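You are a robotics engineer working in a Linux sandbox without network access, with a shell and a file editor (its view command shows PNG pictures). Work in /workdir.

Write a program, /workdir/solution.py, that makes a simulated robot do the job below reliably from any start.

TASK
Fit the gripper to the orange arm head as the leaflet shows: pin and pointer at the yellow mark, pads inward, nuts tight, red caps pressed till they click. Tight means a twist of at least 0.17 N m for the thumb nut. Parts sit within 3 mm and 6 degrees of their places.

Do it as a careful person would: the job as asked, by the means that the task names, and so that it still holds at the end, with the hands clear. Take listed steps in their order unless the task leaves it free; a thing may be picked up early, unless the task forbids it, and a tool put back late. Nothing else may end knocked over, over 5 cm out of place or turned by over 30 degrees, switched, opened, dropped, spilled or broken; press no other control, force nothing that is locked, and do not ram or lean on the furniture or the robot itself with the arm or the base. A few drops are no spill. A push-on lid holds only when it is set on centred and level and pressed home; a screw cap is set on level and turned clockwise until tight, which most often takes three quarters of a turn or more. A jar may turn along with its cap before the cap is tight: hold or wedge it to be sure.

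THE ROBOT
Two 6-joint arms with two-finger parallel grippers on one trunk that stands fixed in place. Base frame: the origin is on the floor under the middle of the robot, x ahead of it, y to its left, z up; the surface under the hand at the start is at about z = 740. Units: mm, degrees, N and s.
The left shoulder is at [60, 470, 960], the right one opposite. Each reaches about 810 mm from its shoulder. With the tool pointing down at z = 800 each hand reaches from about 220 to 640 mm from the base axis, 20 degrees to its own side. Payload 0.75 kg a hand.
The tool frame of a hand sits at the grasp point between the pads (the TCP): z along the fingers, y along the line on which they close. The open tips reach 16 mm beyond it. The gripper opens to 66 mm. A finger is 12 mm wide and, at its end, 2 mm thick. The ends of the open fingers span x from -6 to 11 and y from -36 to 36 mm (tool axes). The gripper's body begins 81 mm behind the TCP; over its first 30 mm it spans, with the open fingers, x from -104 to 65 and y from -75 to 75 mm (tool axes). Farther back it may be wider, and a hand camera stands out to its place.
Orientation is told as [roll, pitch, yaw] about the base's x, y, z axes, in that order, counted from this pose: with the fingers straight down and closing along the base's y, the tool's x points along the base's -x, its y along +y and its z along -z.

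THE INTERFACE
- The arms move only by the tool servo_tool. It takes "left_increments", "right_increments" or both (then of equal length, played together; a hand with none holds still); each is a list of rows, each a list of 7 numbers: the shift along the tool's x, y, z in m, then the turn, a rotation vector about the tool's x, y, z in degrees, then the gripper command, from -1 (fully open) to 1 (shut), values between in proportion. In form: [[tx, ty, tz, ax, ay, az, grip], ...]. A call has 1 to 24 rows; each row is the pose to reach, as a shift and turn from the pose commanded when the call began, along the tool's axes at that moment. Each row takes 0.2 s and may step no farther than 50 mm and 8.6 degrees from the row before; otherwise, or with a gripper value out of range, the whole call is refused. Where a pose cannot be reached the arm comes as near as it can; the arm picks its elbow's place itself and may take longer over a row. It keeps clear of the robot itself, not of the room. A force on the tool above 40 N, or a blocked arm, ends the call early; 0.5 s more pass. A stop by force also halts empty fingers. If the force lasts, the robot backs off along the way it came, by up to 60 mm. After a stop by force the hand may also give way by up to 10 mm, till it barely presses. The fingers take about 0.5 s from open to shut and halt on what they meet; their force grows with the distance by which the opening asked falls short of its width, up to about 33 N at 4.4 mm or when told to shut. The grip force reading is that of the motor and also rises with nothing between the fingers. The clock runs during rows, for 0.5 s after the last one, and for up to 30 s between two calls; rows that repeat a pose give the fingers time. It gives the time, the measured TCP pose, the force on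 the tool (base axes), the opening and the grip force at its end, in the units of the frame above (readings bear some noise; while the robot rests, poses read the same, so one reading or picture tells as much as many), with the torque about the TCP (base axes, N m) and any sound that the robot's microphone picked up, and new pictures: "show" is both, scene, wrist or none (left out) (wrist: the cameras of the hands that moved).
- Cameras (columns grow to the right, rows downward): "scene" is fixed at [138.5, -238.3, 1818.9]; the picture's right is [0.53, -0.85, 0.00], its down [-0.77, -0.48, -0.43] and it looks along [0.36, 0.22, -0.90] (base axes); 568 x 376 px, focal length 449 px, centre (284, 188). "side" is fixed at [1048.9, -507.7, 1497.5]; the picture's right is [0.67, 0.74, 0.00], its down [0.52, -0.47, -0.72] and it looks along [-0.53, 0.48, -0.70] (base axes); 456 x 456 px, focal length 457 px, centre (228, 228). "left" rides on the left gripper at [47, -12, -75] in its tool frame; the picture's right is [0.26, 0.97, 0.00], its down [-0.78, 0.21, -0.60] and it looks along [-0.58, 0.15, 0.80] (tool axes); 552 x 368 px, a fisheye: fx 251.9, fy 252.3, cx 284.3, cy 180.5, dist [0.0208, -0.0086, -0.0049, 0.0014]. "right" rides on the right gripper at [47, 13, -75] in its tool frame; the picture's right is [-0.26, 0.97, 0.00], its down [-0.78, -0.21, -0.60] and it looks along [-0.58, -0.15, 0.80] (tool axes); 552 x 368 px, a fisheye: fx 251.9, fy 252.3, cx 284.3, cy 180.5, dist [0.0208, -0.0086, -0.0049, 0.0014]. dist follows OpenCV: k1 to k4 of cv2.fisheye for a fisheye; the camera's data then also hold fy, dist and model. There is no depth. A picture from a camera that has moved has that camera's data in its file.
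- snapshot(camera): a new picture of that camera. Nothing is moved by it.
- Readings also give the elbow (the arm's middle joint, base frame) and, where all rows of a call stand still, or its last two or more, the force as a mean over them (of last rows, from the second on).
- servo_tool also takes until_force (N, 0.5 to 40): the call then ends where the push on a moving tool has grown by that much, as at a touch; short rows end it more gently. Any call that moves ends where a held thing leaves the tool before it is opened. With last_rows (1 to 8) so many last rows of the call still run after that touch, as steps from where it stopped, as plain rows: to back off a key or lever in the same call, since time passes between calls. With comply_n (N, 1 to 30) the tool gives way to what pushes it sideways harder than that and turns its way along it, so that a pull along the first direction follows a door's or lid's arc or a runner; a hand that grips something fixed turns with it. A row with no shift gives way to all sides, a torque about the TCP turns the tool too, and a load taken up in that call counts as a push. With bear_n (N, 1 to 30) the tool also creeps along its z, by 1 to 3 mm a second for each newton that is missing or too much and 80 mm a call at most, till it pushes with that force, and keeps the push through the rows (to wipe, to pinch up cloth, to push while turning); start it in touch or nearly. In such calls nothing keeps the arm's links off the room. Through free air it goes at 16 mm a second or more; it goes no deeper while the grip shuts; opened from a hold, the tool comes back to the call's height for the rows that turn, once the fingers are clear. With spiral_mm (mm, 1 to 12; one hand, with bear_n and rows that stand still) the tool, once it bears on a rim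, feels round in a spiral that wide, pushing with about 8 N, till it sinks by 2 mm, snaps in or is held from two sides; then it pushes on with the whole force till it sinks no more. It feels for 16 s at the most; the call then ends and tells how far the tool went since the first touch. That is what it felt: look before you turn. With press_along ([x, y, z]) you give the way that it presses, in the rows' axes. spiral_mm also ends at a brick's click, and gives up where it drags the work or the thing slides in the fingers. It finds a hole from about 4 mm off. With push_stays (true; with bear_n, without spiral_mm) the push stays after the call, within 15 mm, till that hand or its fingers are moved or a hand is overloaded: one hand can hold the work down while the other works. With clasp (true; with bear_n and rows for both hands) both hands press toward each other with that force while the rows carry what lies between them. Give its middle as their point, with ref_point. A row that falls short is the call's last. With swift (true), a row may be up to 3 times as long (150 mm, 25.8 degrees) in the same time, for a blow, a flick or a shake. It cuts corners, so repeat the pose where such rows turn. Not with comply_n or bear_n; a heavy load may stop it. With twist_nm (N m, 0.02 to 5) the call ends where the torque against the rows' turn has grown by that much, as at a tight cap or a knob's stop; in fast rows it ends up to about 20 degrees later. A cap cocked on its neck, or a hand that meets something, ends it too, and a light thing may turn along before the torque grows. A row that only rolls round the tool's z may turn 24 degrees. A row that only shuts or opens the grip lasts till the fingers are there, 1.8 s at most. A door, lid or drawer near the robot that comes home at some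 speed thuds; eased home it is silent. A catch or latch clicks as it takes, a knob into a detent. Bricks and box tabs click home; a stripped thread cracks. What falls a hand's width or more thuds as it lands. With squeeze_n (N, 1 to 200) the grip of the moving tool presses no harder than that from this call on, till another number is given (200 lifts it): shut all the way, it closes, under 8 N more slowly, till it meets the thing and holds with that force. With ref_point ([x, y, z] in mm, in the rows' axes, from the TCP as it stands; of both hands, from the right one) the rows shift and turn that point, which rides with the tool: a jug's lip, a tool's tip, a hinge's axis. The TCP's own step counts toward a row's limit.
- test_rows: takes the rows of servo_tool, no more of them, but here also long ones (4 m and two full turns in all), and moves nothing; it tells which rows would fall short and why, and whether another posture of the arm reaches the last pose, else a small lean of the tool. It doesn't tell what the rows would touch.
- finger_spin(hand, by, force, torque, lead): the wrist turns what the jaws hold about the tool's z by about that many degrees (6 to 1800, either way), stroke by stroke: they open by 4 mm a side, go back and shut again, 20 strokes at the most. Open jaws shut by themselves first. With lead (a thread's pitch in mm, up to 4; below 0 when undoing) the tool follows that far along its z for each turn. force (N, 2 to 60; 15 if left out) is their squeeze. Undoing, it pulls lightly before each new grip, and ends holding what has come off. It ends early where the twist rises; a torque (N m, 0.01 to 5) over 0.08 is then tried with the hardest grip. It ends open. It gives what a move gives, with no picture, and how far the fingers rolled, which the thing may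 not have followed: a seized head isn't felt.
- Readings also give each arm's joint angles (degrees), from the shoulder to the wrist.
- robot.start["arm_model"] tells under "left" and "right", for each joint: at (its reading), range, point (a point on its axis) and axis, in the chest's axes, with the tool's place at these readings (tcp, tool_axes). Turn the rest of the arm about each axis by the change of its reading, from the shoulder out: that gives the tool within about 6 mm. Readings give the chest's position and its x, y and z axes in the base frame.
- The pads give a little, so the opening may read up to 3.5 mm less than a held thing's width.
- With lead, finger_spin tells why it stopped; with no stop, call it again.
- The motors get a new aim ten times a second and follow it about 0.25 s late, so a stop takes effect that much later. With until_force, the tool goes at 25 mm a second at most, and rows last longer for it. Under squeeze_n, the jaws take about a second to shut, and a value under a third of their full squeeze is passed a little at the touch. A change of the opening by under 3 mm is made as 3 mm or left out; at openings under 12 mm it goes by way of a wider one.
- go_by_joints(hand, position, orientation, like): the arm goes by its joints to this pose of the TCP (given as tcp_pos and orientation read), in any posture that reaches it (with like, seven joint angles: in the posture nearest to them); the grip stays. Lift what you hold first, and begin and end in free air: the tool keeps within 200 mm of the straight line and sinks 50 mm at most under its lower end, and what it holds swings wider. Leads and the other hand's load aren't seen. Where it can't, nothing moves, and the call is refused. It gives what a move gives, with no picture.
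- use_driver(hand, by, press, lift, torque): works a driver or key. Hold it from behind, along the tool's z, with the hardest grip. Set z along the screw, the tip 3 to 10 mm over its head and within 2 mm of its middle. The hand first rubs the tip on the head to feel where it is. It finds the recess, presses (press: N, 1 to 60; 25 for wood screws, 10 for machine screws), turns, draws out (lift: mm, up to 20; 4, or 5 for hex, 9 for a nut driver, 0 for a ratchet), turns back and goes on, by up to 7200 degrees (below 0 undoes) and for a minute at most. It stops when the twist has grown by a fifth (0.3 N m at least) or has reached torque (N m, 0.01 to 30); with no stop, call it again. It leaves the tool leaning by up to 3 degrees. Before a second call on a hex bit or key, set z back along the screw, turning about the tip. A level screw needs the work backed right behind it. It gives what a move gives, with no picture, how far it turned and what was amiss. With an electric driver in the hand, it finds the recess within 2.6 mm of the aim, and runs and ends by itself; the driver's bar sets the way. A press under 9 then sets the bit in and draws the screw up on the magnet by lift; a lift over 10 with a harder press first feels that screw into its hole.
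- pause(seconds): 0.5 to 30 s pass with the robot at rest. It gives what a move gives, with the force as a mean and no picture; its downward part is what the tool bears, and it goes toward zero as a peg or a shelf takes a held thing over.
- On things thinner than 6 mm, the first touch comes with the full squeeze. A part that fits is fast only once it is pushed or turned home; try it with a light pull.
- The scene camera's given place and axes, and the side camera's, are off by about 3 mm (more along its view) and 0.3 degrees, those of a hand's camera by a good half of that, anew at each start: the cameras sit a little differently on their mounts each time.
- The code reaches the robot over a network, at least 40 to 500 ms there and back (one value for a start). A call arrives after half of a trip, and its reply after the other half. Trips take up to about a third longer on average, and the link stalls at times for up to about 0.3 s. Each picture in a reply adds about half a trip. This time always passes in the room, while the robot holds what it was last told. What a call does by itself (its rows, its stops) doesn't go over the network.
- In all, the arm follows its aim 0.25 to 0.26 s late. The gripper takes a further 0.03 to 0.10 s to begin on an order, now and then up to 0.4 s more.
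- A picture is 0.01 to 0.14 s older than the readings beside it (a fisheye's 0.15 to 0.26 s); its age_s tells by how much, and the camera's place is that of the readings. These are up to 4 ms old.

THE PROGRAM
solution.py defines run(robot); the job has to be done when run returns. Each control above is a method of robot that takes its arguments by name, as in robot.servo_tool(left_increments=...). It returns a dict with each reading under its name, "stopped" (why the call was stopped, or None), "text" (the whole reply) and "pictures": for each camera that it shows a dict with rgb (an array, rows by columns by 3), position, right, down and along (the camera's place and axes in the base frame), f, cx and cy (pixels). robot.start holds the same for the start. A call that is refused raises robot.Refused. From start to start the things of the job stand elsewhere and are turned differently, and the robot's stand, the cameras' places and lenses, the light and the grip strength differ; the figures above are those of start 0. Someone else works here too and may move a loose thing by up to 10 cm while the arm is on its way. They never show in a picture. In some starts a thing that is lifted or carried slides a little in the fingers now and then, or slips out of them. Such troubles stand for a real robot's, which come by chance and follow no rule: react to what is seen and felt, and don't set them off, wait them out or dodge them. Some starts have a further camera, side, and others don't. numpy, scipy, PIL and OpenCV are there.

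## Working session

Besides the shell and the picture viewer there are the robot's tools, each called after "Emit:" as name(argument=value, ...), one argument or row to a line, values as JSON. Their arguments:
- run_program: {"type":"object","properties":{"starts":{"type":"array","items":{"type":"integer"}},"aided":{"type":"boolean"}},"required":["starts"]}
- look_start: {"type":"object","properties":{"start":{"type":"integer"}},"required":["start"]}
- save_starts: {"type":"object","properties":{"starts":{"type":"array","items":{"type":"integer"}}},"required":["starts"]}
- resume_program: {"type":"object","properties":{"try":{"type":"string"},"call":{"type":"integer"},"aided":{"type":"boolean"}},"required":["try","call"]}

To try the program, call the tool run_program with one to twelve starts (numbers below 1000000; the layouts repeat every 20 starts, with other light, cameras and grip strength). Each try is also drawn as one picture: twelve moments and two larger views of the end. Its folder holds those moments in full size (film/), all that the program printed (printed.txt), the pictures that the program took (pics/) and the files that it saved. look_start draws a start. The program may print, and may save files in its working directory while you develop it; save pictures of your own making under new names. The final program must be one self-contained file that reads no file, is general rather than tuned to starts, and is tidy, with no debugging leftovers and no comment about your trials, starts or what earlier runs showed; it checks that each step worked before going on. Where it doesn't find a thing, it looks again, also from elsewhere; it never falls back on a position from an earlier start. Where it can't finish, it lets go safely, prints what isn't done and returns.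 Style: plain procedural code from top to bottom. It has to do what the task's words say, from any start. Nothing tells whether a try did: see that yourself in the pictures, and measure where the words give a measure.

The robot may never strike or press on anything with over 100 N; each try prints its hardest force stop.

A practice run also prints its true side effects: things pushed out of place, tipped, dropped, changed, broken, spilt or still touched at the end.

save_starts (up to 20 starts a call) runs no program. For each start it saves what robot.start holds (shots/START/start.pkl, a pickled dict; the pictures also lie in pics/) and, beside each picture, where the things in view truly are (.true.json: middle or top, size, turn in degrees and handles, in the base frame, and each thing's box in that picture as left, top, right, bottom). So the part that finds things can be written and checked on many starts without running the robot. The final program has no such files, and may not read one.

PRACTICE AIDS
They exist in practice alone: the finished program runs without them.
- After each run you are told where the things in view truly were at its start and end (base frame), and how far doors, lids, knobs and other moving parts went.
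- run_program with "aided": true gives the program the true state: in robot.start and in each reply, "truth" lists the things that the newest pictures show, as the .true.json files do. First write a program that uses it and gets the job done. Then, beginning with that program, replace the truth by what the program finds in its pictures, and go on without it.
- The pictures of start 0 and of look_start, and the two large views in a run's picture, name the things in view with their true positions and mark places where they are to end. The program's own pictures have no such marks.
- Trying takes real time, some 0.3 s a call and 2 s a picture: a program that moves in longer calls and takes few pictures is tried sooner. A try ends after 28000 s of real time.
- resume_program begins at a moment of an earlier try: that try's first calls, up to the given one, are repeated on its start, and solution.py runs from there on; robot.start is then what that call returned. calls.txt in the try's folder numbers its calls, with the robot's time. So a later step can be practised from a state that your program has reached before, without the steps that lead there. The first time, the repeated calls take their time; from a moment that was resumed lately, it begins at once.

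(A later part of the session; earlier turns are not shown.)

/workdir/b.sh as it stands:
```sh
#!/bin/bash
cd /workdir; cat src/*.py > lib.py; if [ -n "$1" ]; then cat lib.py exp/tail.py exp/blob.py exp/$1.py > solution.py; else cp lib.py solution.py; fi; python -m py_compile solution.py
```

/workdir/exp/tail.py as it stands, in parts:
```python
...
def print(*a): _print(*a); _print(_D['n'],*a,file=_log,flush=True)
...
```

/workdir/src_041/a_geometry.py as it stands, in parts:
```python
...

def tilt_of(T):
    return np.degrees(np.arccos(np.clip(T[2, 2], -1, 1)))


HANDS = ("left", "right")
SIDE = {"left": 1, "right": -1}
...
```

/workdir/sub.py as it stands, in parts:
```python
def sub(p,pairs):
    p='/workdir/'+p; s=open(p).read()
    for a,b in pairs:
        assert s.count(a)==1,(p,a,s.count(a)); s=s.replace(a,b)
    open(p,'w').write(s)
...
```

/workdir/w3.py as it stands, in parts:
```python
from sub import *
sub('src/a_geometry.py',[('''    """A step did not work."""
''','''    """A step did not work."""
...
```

View /workdir/view/a.png

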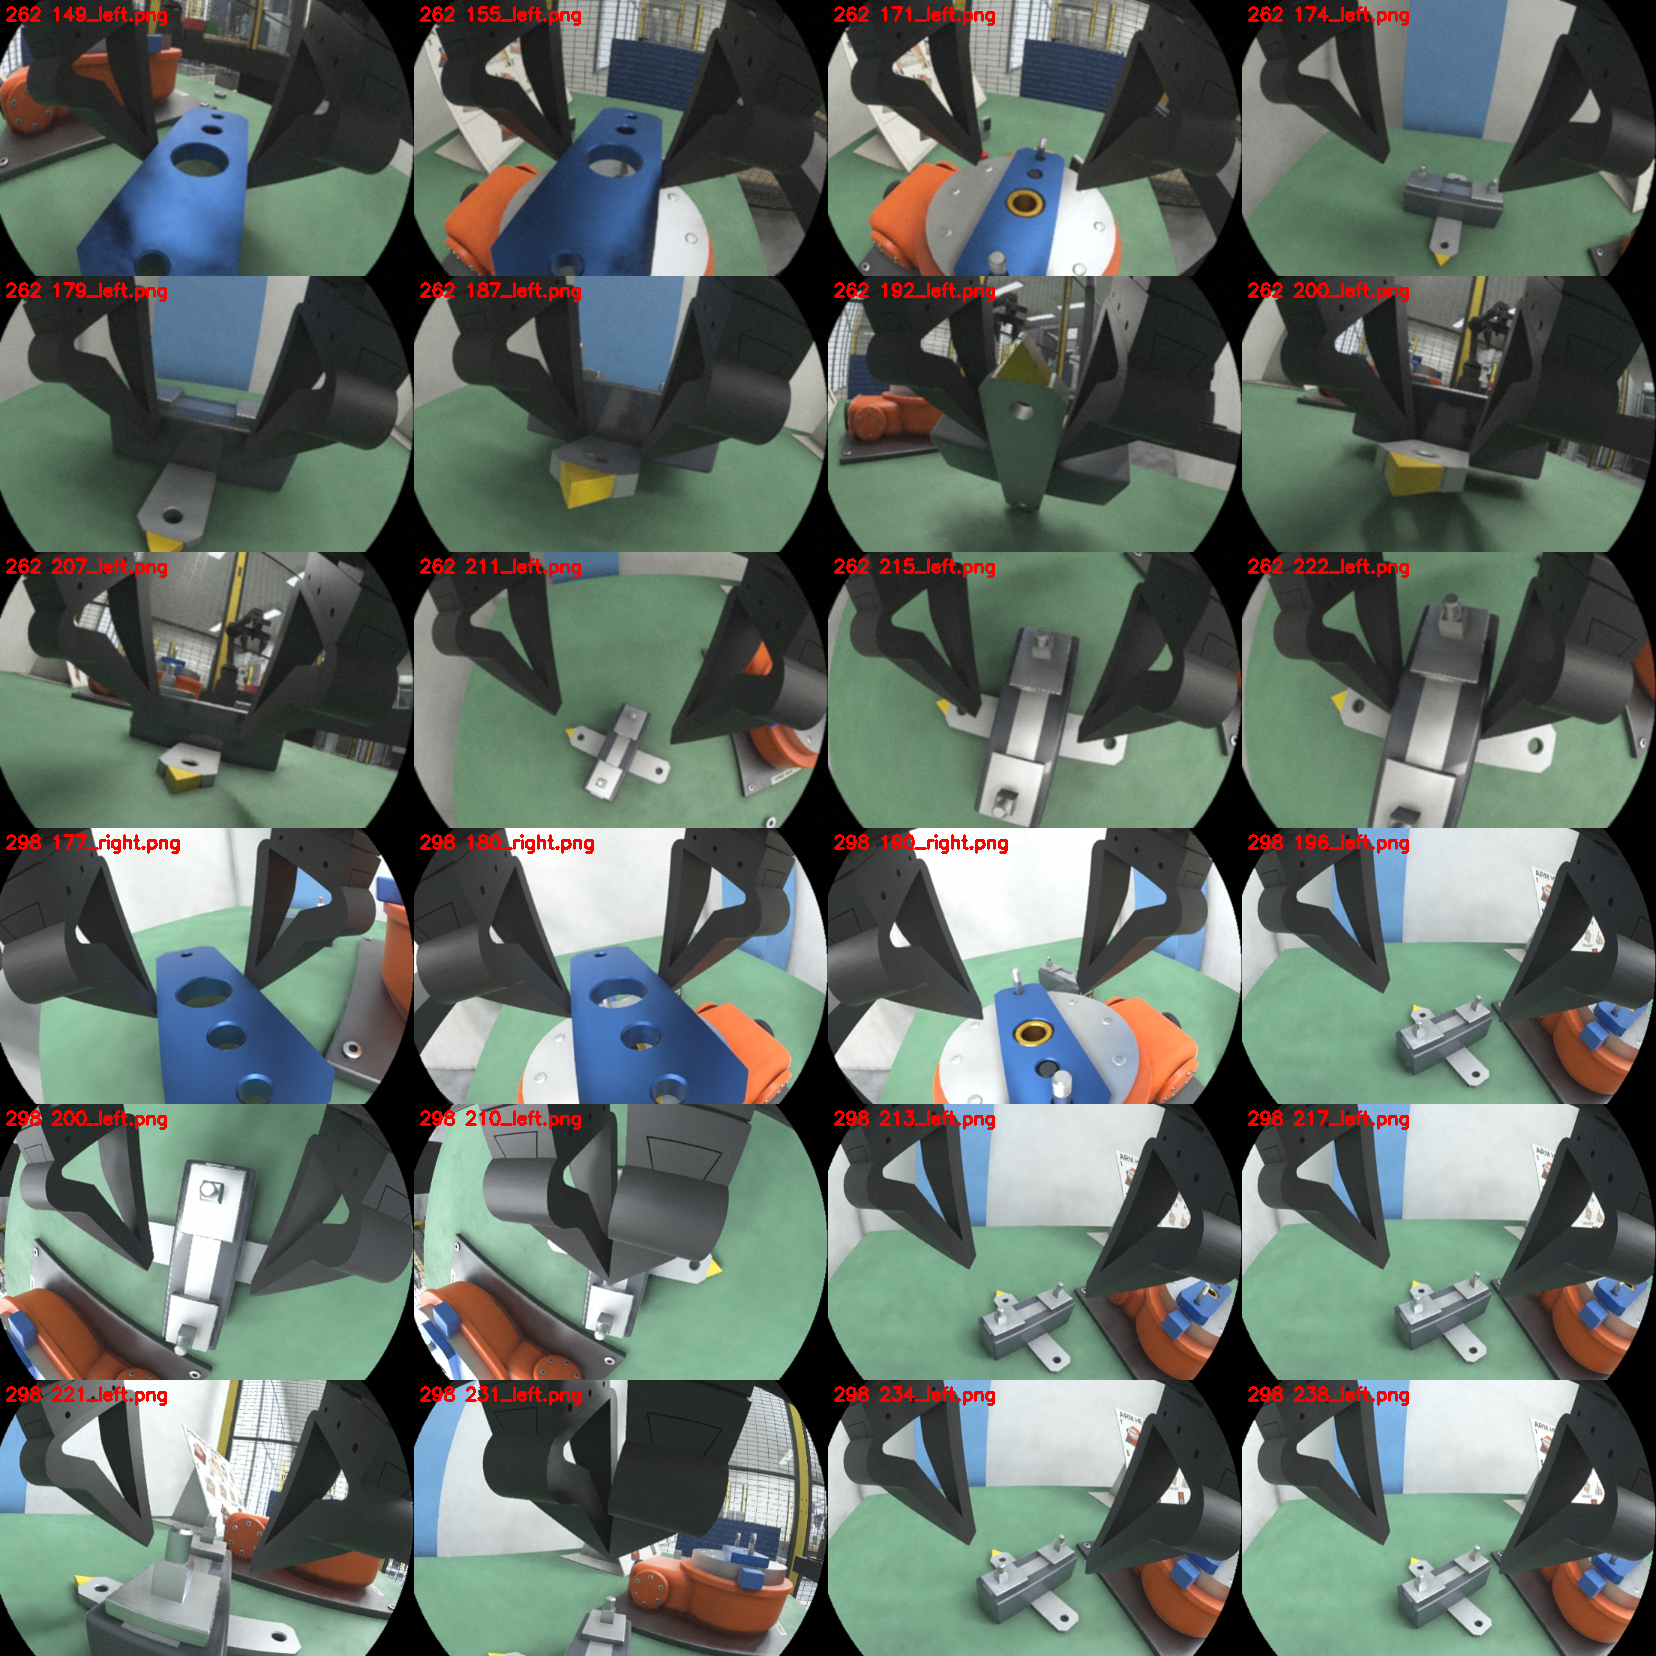

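```bash
cd /workdir && export OMP_NUM_THREADS=1 && python - <<'E'
from sub import *
f='''def tilt_of(T):
    return np.degrees(np.arccos(np.clip(T[2, 2], -1, 1)))


'''
sub('src/a_geometry.py',[(f,'')])
s=open('exp/tail.py').read(); open('exp/tail.py','w').write('\n\n'+f+s)
s=open('dv.py').read(); open('dv.py','w').write(s+f)
E
./b.sh && diff solution.py runs/041_start276/solution.py; timeout 500 python -u smoke.py 30 2>&1 | tail -3; rm -rf src_042; cp -r src src_042
```

```text
57a58,61
> def tilt_of(T):
>     return np.degrees(np.arccos(np.clip(T[2, 2], -1, 1)))
> 
> 
smoke ok
```

Emit:
run_program(
  starts=[268,269,270,271,272,275,277,279,280,282,313,318],
)

```text
start 268: the program ran to its end; ended at 1280 s after 661 calls; force stops 0; side effects: none; picture: runs/042_start268/film.png
truly, at the start (base frame, mm): centring ring middle [350.0, 133.0, 752.0], turned -173.0 degrees; index pin middle [443.0, 319.0, 752.0], turned 132.0 degrees; adaptor plate middle [402.0, 214.0, 746.0], turned -11.0 degrees; gripper body middle [639.0, 214.0, 774.0], turned -150.0 degrees; thick washer middle [298.0, -166.0, 744.0], turned -85.0 degrees; gripper finger middle [311.0, -19.0, 767.0], turned -58.0 degrees; thick washer middle [647.0, -293.0, 744.0], turned 33.0 degrees; gripper finger middle [425.0, -298.0, 767.0], turned 86.0 degrees; thumb nut middle [530.0, -196.0, 752.0], turned 142.0 degrees; lock cap middle [505.0, -149.0, 748.0], turned 79.0 degrees; thumb nut middle [426.0, -151.0, 752.0], turned -36.0 degrees; lock cap middle [591.0, -220.0, 748.0], turned -56.0 degrees
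truly, at the end (base frame, mm): centring ring middle [490.0, 20.0, 839.0], turned -113.0 degrees; index pin middle [490.0, -15.0, 838.0], turned 35.0 degrees; adaptor plate middle [490.0, 19.0, 846.0], turned -90.0 degrees; gripper body middle [490.0, 12.0, 886.0], turned -90.0 degrees; thick washer middle [490.0, 80.0, 864.0], turned -40.0 degrees; gripper finger middle [455.0, 20.0, 927.0], turned 91.0 degrees; thick washer middle [490.0, -40.0, 864.0], turned 62.0 degrees; gripper finger middle [525.0, 19.0, 927.0], turned -89.0 degrees; thumb nut middle [490.0, -40.0, 881.0], turned 134.0 degrees; lock cap middle [533.0, 19.0, 921.0], turned -2.0 degrees; thumb nut middle [490.0, 80.0, 881.0], turned -155.0 degrees; lock cap middle [447.0, 20.0, 921.0], turned -92.0 degrees

start 269: the program ran to its end; ended at 1503 s after 729 calls; force stops 0; side effects: none; picture: runs/042_start269/film.png
truly, at the start (base frame, mm): centring ring middle [362.0, 353.0, 752.0], turned -158.0 degrees; index pin middle [325.0, 113.0, 752.0], turned 87.0 degrees; adaptor plate middle [413.0, 224.0, 746.0], turned 161.0 degrees; gripper body middle [621.0, 264.0, 774.0], turned -29.0 degrees; thick washer middle [537.0, -358.0, 744.0], turned 107.0 degrees; gripper finger middle [557.0, -154.0, 767.0], turned -159.0 degrees; thick washer middle [367.0, -351.0, 744.0], turned -50.0 degrees; gripper finger middle [651.0, -194.0, 767.0], turned 139.0 degrees; thumb nut middle [351.0, -77.0, 752.0], turned -93.0 degrees; lock cap middle [625.0, -139.0, 748.0], turned -90.0 degrees; thumb nut middle [411.0, -212.0, 752.0], turned -117.0 degrees; lock cap middle [611.0, -303.0, 748.0], turned -108.0 degrees
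truly, at the end (base frame, mm): centring ring middle [490.0, 20.0, 839.0], turned 92.0 degrees; index pin middle [490.0, -15.0, 838.0], turned 2.0 degrees; adaptor plate middle [490.0, 20.0, 846.0], turned -90.0 degrees; gripper body middle [490.0, 13.0, 886.0], turned -90.0 degrees; thick washer middle [490.0, -39.0, 864.0], turned 180.0 degrees; gripper finger middle [525.0, 20.0, 927.0], turned -90.0 degrees; thick washer middle [490.0, 80.0, 864.0], turned 6.0 degrees; gripper finger middle [455.0, 20.0, 927.0], turned 91.0 degrees; thumb nut middle [490.0, -40.0, 881.0], turned -64.0 degrees; lock cap middle [447.0, 20.0, 921.0], turned -78.0 degrees; thumb nut middle [490.0, 80.0, 881.0], turned -72.0 degrees; lock cap middle [533.0, 20.0, 921.0], turned 176.0 degrees

start 270: the program ran to its end; ended at 1368 s after 708 calls; force stops 0; side effects: none; picture: runs/042_start270/film.png
truly, at the start (base frame, mm): centring ring middle [348.0, -6.0, 752.0], turned 175.0 degrees; index pin middle [304.0, 156.0, 752.0], turned -84.0 degrees; adaptor plate middle [411.0, 225.0, 746.0], turned 166.0 degrees; gripper body middle [692.0, 219.0, 774.0], turned 168.0 degrees; thick washer middle [360.0, -362.0, 744.0], turned -147.0 degrees; gripper finger middle [367.0, -285.0, 767.0], turned -159.0 degrees; thick washer middle [390.0, -233.0, 744.0], turned -79.0 degrees; gripper finger middle [502.0, -334.0, 767.0], turned -28.0 degrees; thumb nut middle [380.0, -160.0, 752.0], turned 170.0 degrees; lock cap middle [532.0, -179.0, 748.0], turned 51.0 degrees; thumb nut middle [549.0, -271.0, 752.0], turned 67.0 degrees; lock cap middle [444.0, -191.0, 748.0], turned -30.0 degrees
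truly, at the end (base frame, mm): centring ring middle [490.0, 20.0, 839.0], turned -170.0 degrees; index pin middle [490.0, -15.0, 838.0], turned 5.0 degrees; adaptor plate middle [491.0, 20.0, 846.0], turned -90.0 degrees; gripper body middle [490.0, 13.0, 886.0], turned -90.0 degrees; thick washer middle [490.0, -40.0, 864.0], turned 145.0 degrees; gripper finger middle [456.0, 20.0, 927.0], turned 89.0 degrees; thick washer middle [490.0, 80.0, 864.0], turned -30.0 degrees; gripper finger middle [525.0, 20.0, 927.0], turned -89.0 degrees; thumb nut middle [490.0, 80.0, 881.0], turned -170.0 degrees; lock cap middle [533.0, 20.0, 921.0], turned 0.0 degrees; thumb nut middle [490.0, -40.0, 881.0], turned 119.0 degrees; lock cap middle [447.0, 20.0, 921.0], turned -121.0 degrees
Trying again: the body is not where it was seen

start 271: the program ran to its end; ended at 1284 s after 690 calls; force stops 0; side effects: none; picture: runs/042_start271/film.png
truly, at the start (base frame, mm): centring ring middle [539.0, 251.0, 752.0], turned 67.0 degrees; index pin middle [337.0, 78.0, 752.0], turned -14.0 degrees; adaptor plate middle [385.0, 462.0, 746.0], turned 91.0 degrees; gripper body middle [516.0, 355.0, 774.0], turned -180.0 degrees; thick washer middle [370.0, -205.0, 744.0], turned 151.0 degrees; gripper finger middle [365.0, -112.0, 767.0], turned -74.0 degrees; thick washer middle [425.0, -153.0, 744.0], turned -131.0 degrees; gripper finger middle [652.0, -49.0, 767.0], turned -80.0 degrees; thumb nut middle [440.0, -75.0, 752.0], turned -93.0 degrees; lock cap middle [613.0, -111.0, 748.0], turned -9.0 degrees; thumb nut middle [419.0, -294.0, 752.0], turned 71.0 degrees; lock cap middle [475.0, -204.0, 748.0], turned 36.0 degrees
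truly, at the end (base frame, mm): centring ring middle [490.0, 120.0, 839.0], turned 117.0 degrees; index pin middle [490.0, 85.0, 838.0], turned -11.0 degrees; adaptor plate middle [490.0, 120.0, 846.0], turned -90.0 degrees; gripper body middle [490.0, 113.0, 886.0], turned -90.0 degrees; thick washer middle [490.0, 180.0, 864.0], turned -167.0 degrees; gripper finger middle [525.0, 120.0, 927.0], turned -89.0 degrees; thick washer middle [490.0, 60.0, 864.0], turned 132.0 degrees; gripper finger middle [456.0, 119.0, 927.0], turned 90.0 degrees; thumb nut middle [490.0, 60.0, 881.0], turned -94.0 degrees; lock cap middle [533.0, 120.0, 921.0], turned -150.0 degrees; thumb nut middle [490.0, 180.0, 881.0], turned 126.0 degrees; lock cap middle [447.0, 120.0, 921.0], turned 150.0 degrees

start 272: the program ran to its end; ended at 1397 s after 754 calls; force stops 0; side effects: none; picture: runs/042_start272/film.png
truly, at the start (base frame, mm): centring ring middle [371.0, 276.0, 752.0], turned -60.0 degrees; index pin middle [424.0, 283.0, 752.0], turned 1.0 degrees; adaptor plate middle [391.0, 422.0, 746.0], turned -32.0 degrees; gripper body middle [584.0, 335.0, 774.0], turned -121.0 degrees; thick washer middle [549.0, -264.0, 744.0], turned 74.0 degrees; gripper finger middle [369.0, 148.0, 767.0], turned 158.0 degrees; thick washer middle [344.0, 30.0, 744.0], turned -23.0 degrees; gripper finger middle [449.0, -345.0, 767.0], turned 165.0 degrees; thumb nut middle [315.0, -64.0, 752.0], turned 178.0 degrees; lock cap middle [614.0, -99.0, 748.0], turned -140.0 degrees; thumb nut middle [457.0, -173.0, 752.0], turned -171.0 degrees; lock cap middle [486.0, -216.0, 748.0], turned 18.0 degrees
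truly, at the end (base frame, mm): centring ring middle [490.0, 70.0, 839.0], turned 5.0 degrees; index pin middle [490.0, 35.0, 838.0], turned 54.0 degrees; adaptor plate middle [490.0, 70.0, 846.0], turned -90.0 degrees; gripper body middle [489.0, 63.0, 886.0], turned -90.0 degrees; thick washer middle [490.0, 130.0, 864.0], turned 128.0 degrees; gripper finger middle [454.0, 71.0, 927.0], turned 90.0 degrees; thick washer middle [490.0, 10.0, 864.0], turned -67.0 degrees; gripper finger middle [525.0, 70.0, 927.0], turned -89.0 degrees; thumb nut middle [490.0, 10.0, 881.0], turned -142.0 degrees; lock cap middle [446.0, 70.0, 921.0], turned -169.0 degrees; thumb nut middle [490.0, 130.0, 881.0], turned -129.0 degrees; lock cap middle [532.0, 70.0, 921.0], turned -81.0 degrees

start 275: the program ran to its end; ended at 1376 s after 659 calls; force stops 0; side effects: none; picture: runs/042_start275/film.png
truly, at the start (base frame, mm): centring ring middle [352.0, -76.0, 752.0], turned 34.0 degrees; index pin middle [333.0, 249.0, 752.0], turned -172.0 degrees; adaptor plate middle [371.0, 363.0, 746.0], turned 123.0 degrees; gripper body middle [629.0, 276.0, 774.0], turned 156.0 degrees; thick washer middle [312.0, -126.0, 744.0], turned -29.0 degrees; gripper finger middle [476.0, -110.0, 767.0], turned -121.0 degrees; thick washer middle [369.0, -296.0, 744.0], turned -9.0 degrees; gripper finger middle [501.0, -178.0, 767.0], turned -97.0 degrees; thumb nut middle [497.0, -225.0, 752.0], turned -148.0 degrees; lock cap middle [537.0, -129.0, 748.0], turned -62.0 degrees; thumb nut middle [480.0, -311.0, 752.0], turned 143.0 degrees; lock cap middle [618.0, -311.0, 748.0], turned 25.0 degrees
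truly, at the end (base frame, mm): centring ring middle [490.0, 20.0, 839.0], turned 49.0 degrees; index pin middle [490.0, -15.0, 838.0], turned -83.0 degrees; adaptor plate middle [490.0, 20.0, 846.0], turned -90.0 degrees; gripper body middle [490.0, 13.0, 886.0], turned -90.0 degrees; thick washer middle [490.0, 80.0, 864.0], turned -3.0 degrees; gripper finger middle [455.0, 21.0, 927.0], turned 90.0 degrees; thick washer middle [490.0, -40.0, 864.0], turned -81.0 degrees; gripper finger middle [524.0, 20.0, 927.0], turned -88.0 degrees; thumb nut middle [490.0, 80.0, 881.0], turned 116.0 degrees; lock cap middle [447.0, 20.0, 921.0], turned -109.0 degrees; thumb nut middle [490.0, -40.0, 881.0], turned -138.0 degrees; lock cap middle [533.0, 20.0, 921.0], turned -59.0 degrees

start 277: the program ran to its end; ended at 1244 s after 664 calls; force stops 0; side effects: none; picture: runs/042_start277/film.png
truly, at the start (base frame, mm): centring ring middle [315.0, 187.0, 752.0], turned 17.0 degrees; index pin middle [427.0, 402.0, 752.0], turned -20.0 degrees; adaptor plate middle [504.0, 250.0, 746.0], turned -125.0 degrees; gripper body middle [709.0, 286.0, 774.0], turned 147.0 degrees; thick washer middle [389.0, 201.0, 744.0], turned -160.0 degrees; gripper finger middle [350.0, -224.0, 767.0], turned -57.0 degrees; thick washer middle [308.0, 83.0, 744.0], turned 27.0 degrees; gripper finger middle [363.0, -377.0, 767.0], turned -90.0 degrees; thumb nut middle [332.0, -76.0, 752.0], turned 163.0 degrees; lock cap middle [503.0, -220.0, 748.0], turned 86.0 degrees; thumb nut middle [330.0, -127.0, 752.0], turned -166.0 degrees; lock cap middle [495.0, -302.0, 748.0], turned 166.0 degrees
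truly, at the end (base frame, mm): centring ring middle [490.0, 20.0, 839.0], turned 91.0 degrees; index pin middle [490.0, -15.0, 838.0], turned -161.0 degrees; adaptor plate middle [490.0, 20.0, 846.0], turned -90.0 degrees; gripper body middle [489.0, 14.0, 886.0], turned -90.0 degrees; thick washer middle [490.0, 81.0, 864.0], turned -107.0 degrees; gripper finger middle [524.0, 21.0, 927.0], turned -90.0 degrees; thick washer middle [490.0, -39.0, 864.0], turned 5.0 degrees; gripper finger middle [455.0, 21.0, 927.0], turned 91.0 degrees; thumb nut middle [490.0, -40.0, 881.0], turned -166.0 degrees; lock cap middle [446.0, 21.0, 921.0], turned 140.0 degrees; thumb nut middle [490.0, 80.0, 881.0], turned -144.0 degrees; lock cap middle [532.0, 21.0, 921.0], turned 130.0 degrees

start 279: the program ran to its end; ended at 1378 s after 706 calls; force stops 0; side effects: none; picture: runs/042_start279/film.png
truly, at the start (base frame, mm): centring ring middle [322.0, -25.0, 752.0], turned 25.0 degrees; index pin middle [321.0, 37.0, 752.0], turned -14.0 degrees; adaptor plate middle [414.0, 262.0, 746.0], turned -38.0 degrees; gripper body middle [635.0, 251.0, 774.0], turned -107.0 degrees; thick washer middle [423.0, -343.0, 744.0], turned 65.0 degrees; gripper finger middle [640.0, -185.0, 767.0], turned -52.0 degrees; thick washer middle [470.0, -151.0, 744.0], turned 3.0 degrees; gripper finger middle [536.0, -258.0, 767.0], turned -124.0 degrees; thumb nut middle [351.0, -107.0, 752.0], turned -162.0 degrees; lock cap middle [536.0, -131.0, 748.0], turned -113.0 degrees; thumb nut middle [405.0, -180.0, 752.0], turned 27.0 degrees; lock cap middle [468.0, -287.0, 748.0], turned 166.0 degrees
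truly, at the end (base frame, mm): centring ring middle [490.0, 20.0, 839.0], turned 75.0 degrees; index pin middle [490.0, -15.0, 838.0], turned 47.0 degrees; adaptor plate middle [490.0, 20.0, 846.0], turned -90.0 degrees; gripper body middle [491.0, 13.0, 886.0], turned -90.0 degrees; thick washer middle [490.0, 80.0, 864.0], turned 124.0 degrees; gripper finger middle [456.0, 19.0, 927.0], turned 90.0 degrees; thick washer middle [491.0, -40.0, 864.0], turned -28.0 degrees; gripper finger middle [525.0, 20.0, 927.0], turned -87.0 degrees; thumb nut middle [490.0, 80.0, 881.0], turned -140.0 degrees; lock cap middle [534.0, 20.0, 921.0], turned 160.0 degrees; thumb nut middle [490.0, -40.0, 881.0], turned -28.0 degrees; lock cap middle [448.0, 20.0, 921.0], turned 80.0 degrees

start 280: the program ran to its end; ended at 1416 s after 722 calls; force stops 0; side effects: none; picture: runs/042_start280/film.png
truly, at the start (base frame, mm): centring ring middle [383.0, 213.0, 752.0], turned -4.0 degrees; index pin middle [349.0, 81.0, 752.0], turned 15.0 degrees; adaptor plate middle [497.0, 274.0, 746.0], turned 117.0 degrees; gripper body middle [694.0, 285.0, 774.0], turned 88.0 degrees; thick washer middle [403.0, -392.0, 744.0], turned 147.0 degrees; gripper finger middle [316.0, -68.0, 767.0], turned 42.0 degrees; thick washer middle [476.0, -186.0, 744.0], turned 58.0 degrees; gripper finger middle [657.0, -334.0, 767.0], turned 176.0 degrees; thumb nut middle [532.0, -152.0, 752.0], turned 5.0 degrees; lock cap middle [569.0, -275.0, 748.0], turned 131.0 degrees; thumb nut middle [485.0, -257.0, 752.0], turned -85.0 degrees; lock cap middle [461.0, -388.0, 748.0], turned -167.0 degrees
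truly, at the end (base frame, mm): centring ring middle [490.0, 20.0, 839.0], turned 73.0 degrees; adaptor plate middle [490.0, 20.0, 846.0], turned -90.0 degrees; gripper body middle [489.0, 13.0, 886.0], turned -90.0 degrees; thick washer middle [490.0, 80.0, 864.0], turned -147.0 degrees; gripper finger middle [455.0, 20.0, 927.0], turned 90.0 degrees; thick washer middle [490.0, -40.0, 864.0], turned 117.0 degrees; gripper finger middle [524.0, 20.0, 927.0], turned -90.0 degrees; thumb nut middle [490.0, 80.0, 881.0], turned -66.0 degrees; lock cap middle [532.0, 20.0, 921.0], turned 63.0 degrees; thumb nut middle [490.0, -40.0, 881.0], turned -110.0 degrees; lock cap middle [446.0, 20.0, 921.0], turned 110.0 degrees
Trying again: the ring is not where it was seen

start 282: the program ran to its end; ended at 1659 s after 717 calls; force stops 0; side effects: none; picture: runs/042_start282/film.png
truly, at the start (base frame, mm): centring ring middle [377.0, 360.0, 752.0], turned -46.0 degrees; index pin middle [380.0, 186.0, 752.0], turned -113.0 degrees; adaptor plate middle [524.0, 230.0, 746.0], turned -147.0 degrees; gripper body middle [730.0, 330.0, 774.0], turned 173.0 degrees; thick washer middle [325.0, 80.0, 744.0], turned 124.0 degrees; gripper finger middle [645.0, -229.0, 767.0], turned -109.0 degrees; thick washer middle [303.0, -219.0, 744.0], turned 72.0 degrees; gripper finger middle [426.0, -150.0, 767.0], turned 129.0 degrees; thumb nut middle [550.0, -155.0, 752.0], turned -77.0 degrees; lock cap middle [479.0, -116.0, 748.0], turned 111.0 degrees; thumb nut middle [345.0, -354.0, 752.0], turned -54.0 degrees; lock cap middle [606.0, -154.0, 748.0], turned -136.0 degrees
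truly, at the end (base frame, mm): centring ring middle [490.0, 20.0, 839.0], turned -153.0 degrees; adaptor plate middle [490.0, 21.0, 846.0], turned -90.0 degrees; gripper body middle [490.0, 13.0, 886.0], turned -91.0 degrees; thick washer middle [490.0, 81.0, 864.0], turned 174.0 degrees; gripper finger middle [525.0, 20.0, 927.0], turned -89.0 degrees; thick washer middle [490.0, -40.0, 864.0], turned 154.0 degrees; gripper finger middle [455.0, 21.0, 927.0], turned 90.0 degrees; thumb nut middle [490.0, -40.0, 881.0], turned -97.0 degrees; lock cap middle [533.0, 20.0, 921.0], turned 16.0 degrees; thumb nut middle [490.0, 80.0, 881.0], turned 12.0 degrees; lock cap middle [447.0, 21.0, 921.0], turned -111.0 degrees
Trying again: the body is not where it was seen
Trying again: the nut is not between the fingers

start 313: the program ran to its end; ended at 1559 s after 835 calls; force stops 0; side effects: none; picture: runs/042_start313/film.png
truly, at the start (base frame, mm): centring ring middle [394.0, -70.0, 752.0], turned -128.0 degrees; index pin middle [349.0, 59.0, 752.0], turned -78.0 degrees; adaptor plate middle [442.0, 193.0, 746.0], turned 97.0 degrees; gripper body middle [632.0, 242.0, 774.0], turned 31.0 degrees; thick washer middle [717.0, -223.0, 744.0], turned 172.0 degrees; gripper finger middle [373.0, -320.0, 767.0], turned -33.0 degrees; thick washer middle [415.0, -204.0, 744.0], turned -172.0 degrees; gripper finger middle [564.0, -197.0, 767.0], turned -141.0 degrees; thumb nut middle [469.0, -200.0, 752.0], turned 77.0 degrees; lock cap middle [549.0, -253.0, 748.0], turned 2.0 degrees; thumb nut middle [526.0, -316.0, 752.0], turned 126.0 degrees; lock cap middle [692.0, -283.0, 748.0], turned 37.0 degrees
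truly, at the end (base frame, mm): centring ring middle [540.0, -30.0, 839.0], turned -84.0 degrees; index pin middle [540.0, -65.0, 838.0], turned -114.0 degrees; adaptor plate middle [540.0, -30.0, 846.0], turned -90.0 degrees; gripper body middle [540.0, -36.0, 886.0], turned -90.0 degrees; thick washer middle [540.0, 30.0, 864.0], turned 100.0 degrees; gripper finger middle [575.0, -29.0, 927.0], turned -93.0 degrees; thick washer middle [540.0, -90.0, 864.0], turned -108.0 degrees; gripper finger middle [505.0, -29.0, 927.0], turned 90.0 degrees; thumb nut middle [540.0, 30.0, 881.0], turned -18.0 degrees; lock cap middle [583.0, -29.0, 921.0], turned 68.0 degrees; thumb nut middle [540.0, -90.0, 881.0], turned 97.0 degrees; lock cap middle [497.0, -30.0, 921.0], turned 46.0 degrees
Trying again: the fingers did not get round the washer

start 318: the program ran to its end; ended at 1579 s after 851 calls; force stops 0; side effects: none; picture: runs/042_start318/film.png
truly, at the start (base frame, mm): centring ring middle [399.0, -36.0, 752.0], turned 119.0 degrees; index pin middle [366.0, 91.0, 752.0], turned -111.0 degrees; adaptor plate middle [453.0, 246.0, 746.0], turned 127.0 degrees; gripper body middle [651.0, 137.0, 774.0], turned 19.0 degrees; thick washer middle [425.0, -310.0, 744.0], turned -38.0 degrees; gripper finger middle [682.0, -397.0, 767.0], turned 8.0 degrees; thick washer middle [594.0, -286.0, 744.0], turned -147.0 degrees; gripper finger middle [395.0, -254.0, 767.0], turned 76.0 degrees; thumb nut middle [472.0, -200.0, 752.0], turned -130.0 degrees; lock cap middle [534.0, -324.0, 748.0], turned -127.0 degrees; thumb nut middle [618.0, -358.0, 752.0], turned -54.0 degrees; lock cap middle [556.0, -474.0, 748.0], turned 12.0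 degrees
truly, at the end (base frame, mm): centring ring middle [540.0, -80.0, 839.0], turned 91.0 degrees; index pin middle [540.0, -115.0, 838.0], turned -80.0 degrees; adaptor plate middle [540.0, -80.0, 846.0], turned -90.0 degrees; gripper body middle [540.0, -87.0, 886.0], turned -90.0 degrees; thick washer middle [540.0, -20.0, 864.0], turned -163.0 degrees; gripper finger middle [505.0, -80.0, 927.0], turned 90.0 degrees; thick washer middle [540.0, -140.0, 864.0], turned -131.0 degrees; gripper finger middle [575.0, -81.0, 927.0], turned -91.0 degrees; thumb nut middle [540.0, -20.0, 881.0], turned 142.0 degrees; lock cap middle [583.0, -80.0, 921.0], turned -40.0 degrees; thumb nut middle [540.0, -140.0, 881.0], turned -34.0 degrees; lock cap middle [497.0, -80.0, 921.0], turned 72.0 degrees
Trying again: the nut is not between the fingers
```

```bash
cd /workdir && ls -la solution.py && wc -l solution.py && python3 -c "import ast;ast.parse(open('solution.py').read());print('parses')" && grep -nE "open\(|pickle|truth|imread|np\.load" solution.py | head; find . -maxdepth 3 -name '*src_042*' | head -3 | while read f; do echo "$f"; [ -f "$f" ] && cmp "$f" solution.py && echo same; done
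```

```text
-rw-r--r-- 1 agent agent 96712 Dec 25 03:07 solution.py
1900 solution.py
parses
./src_042
```

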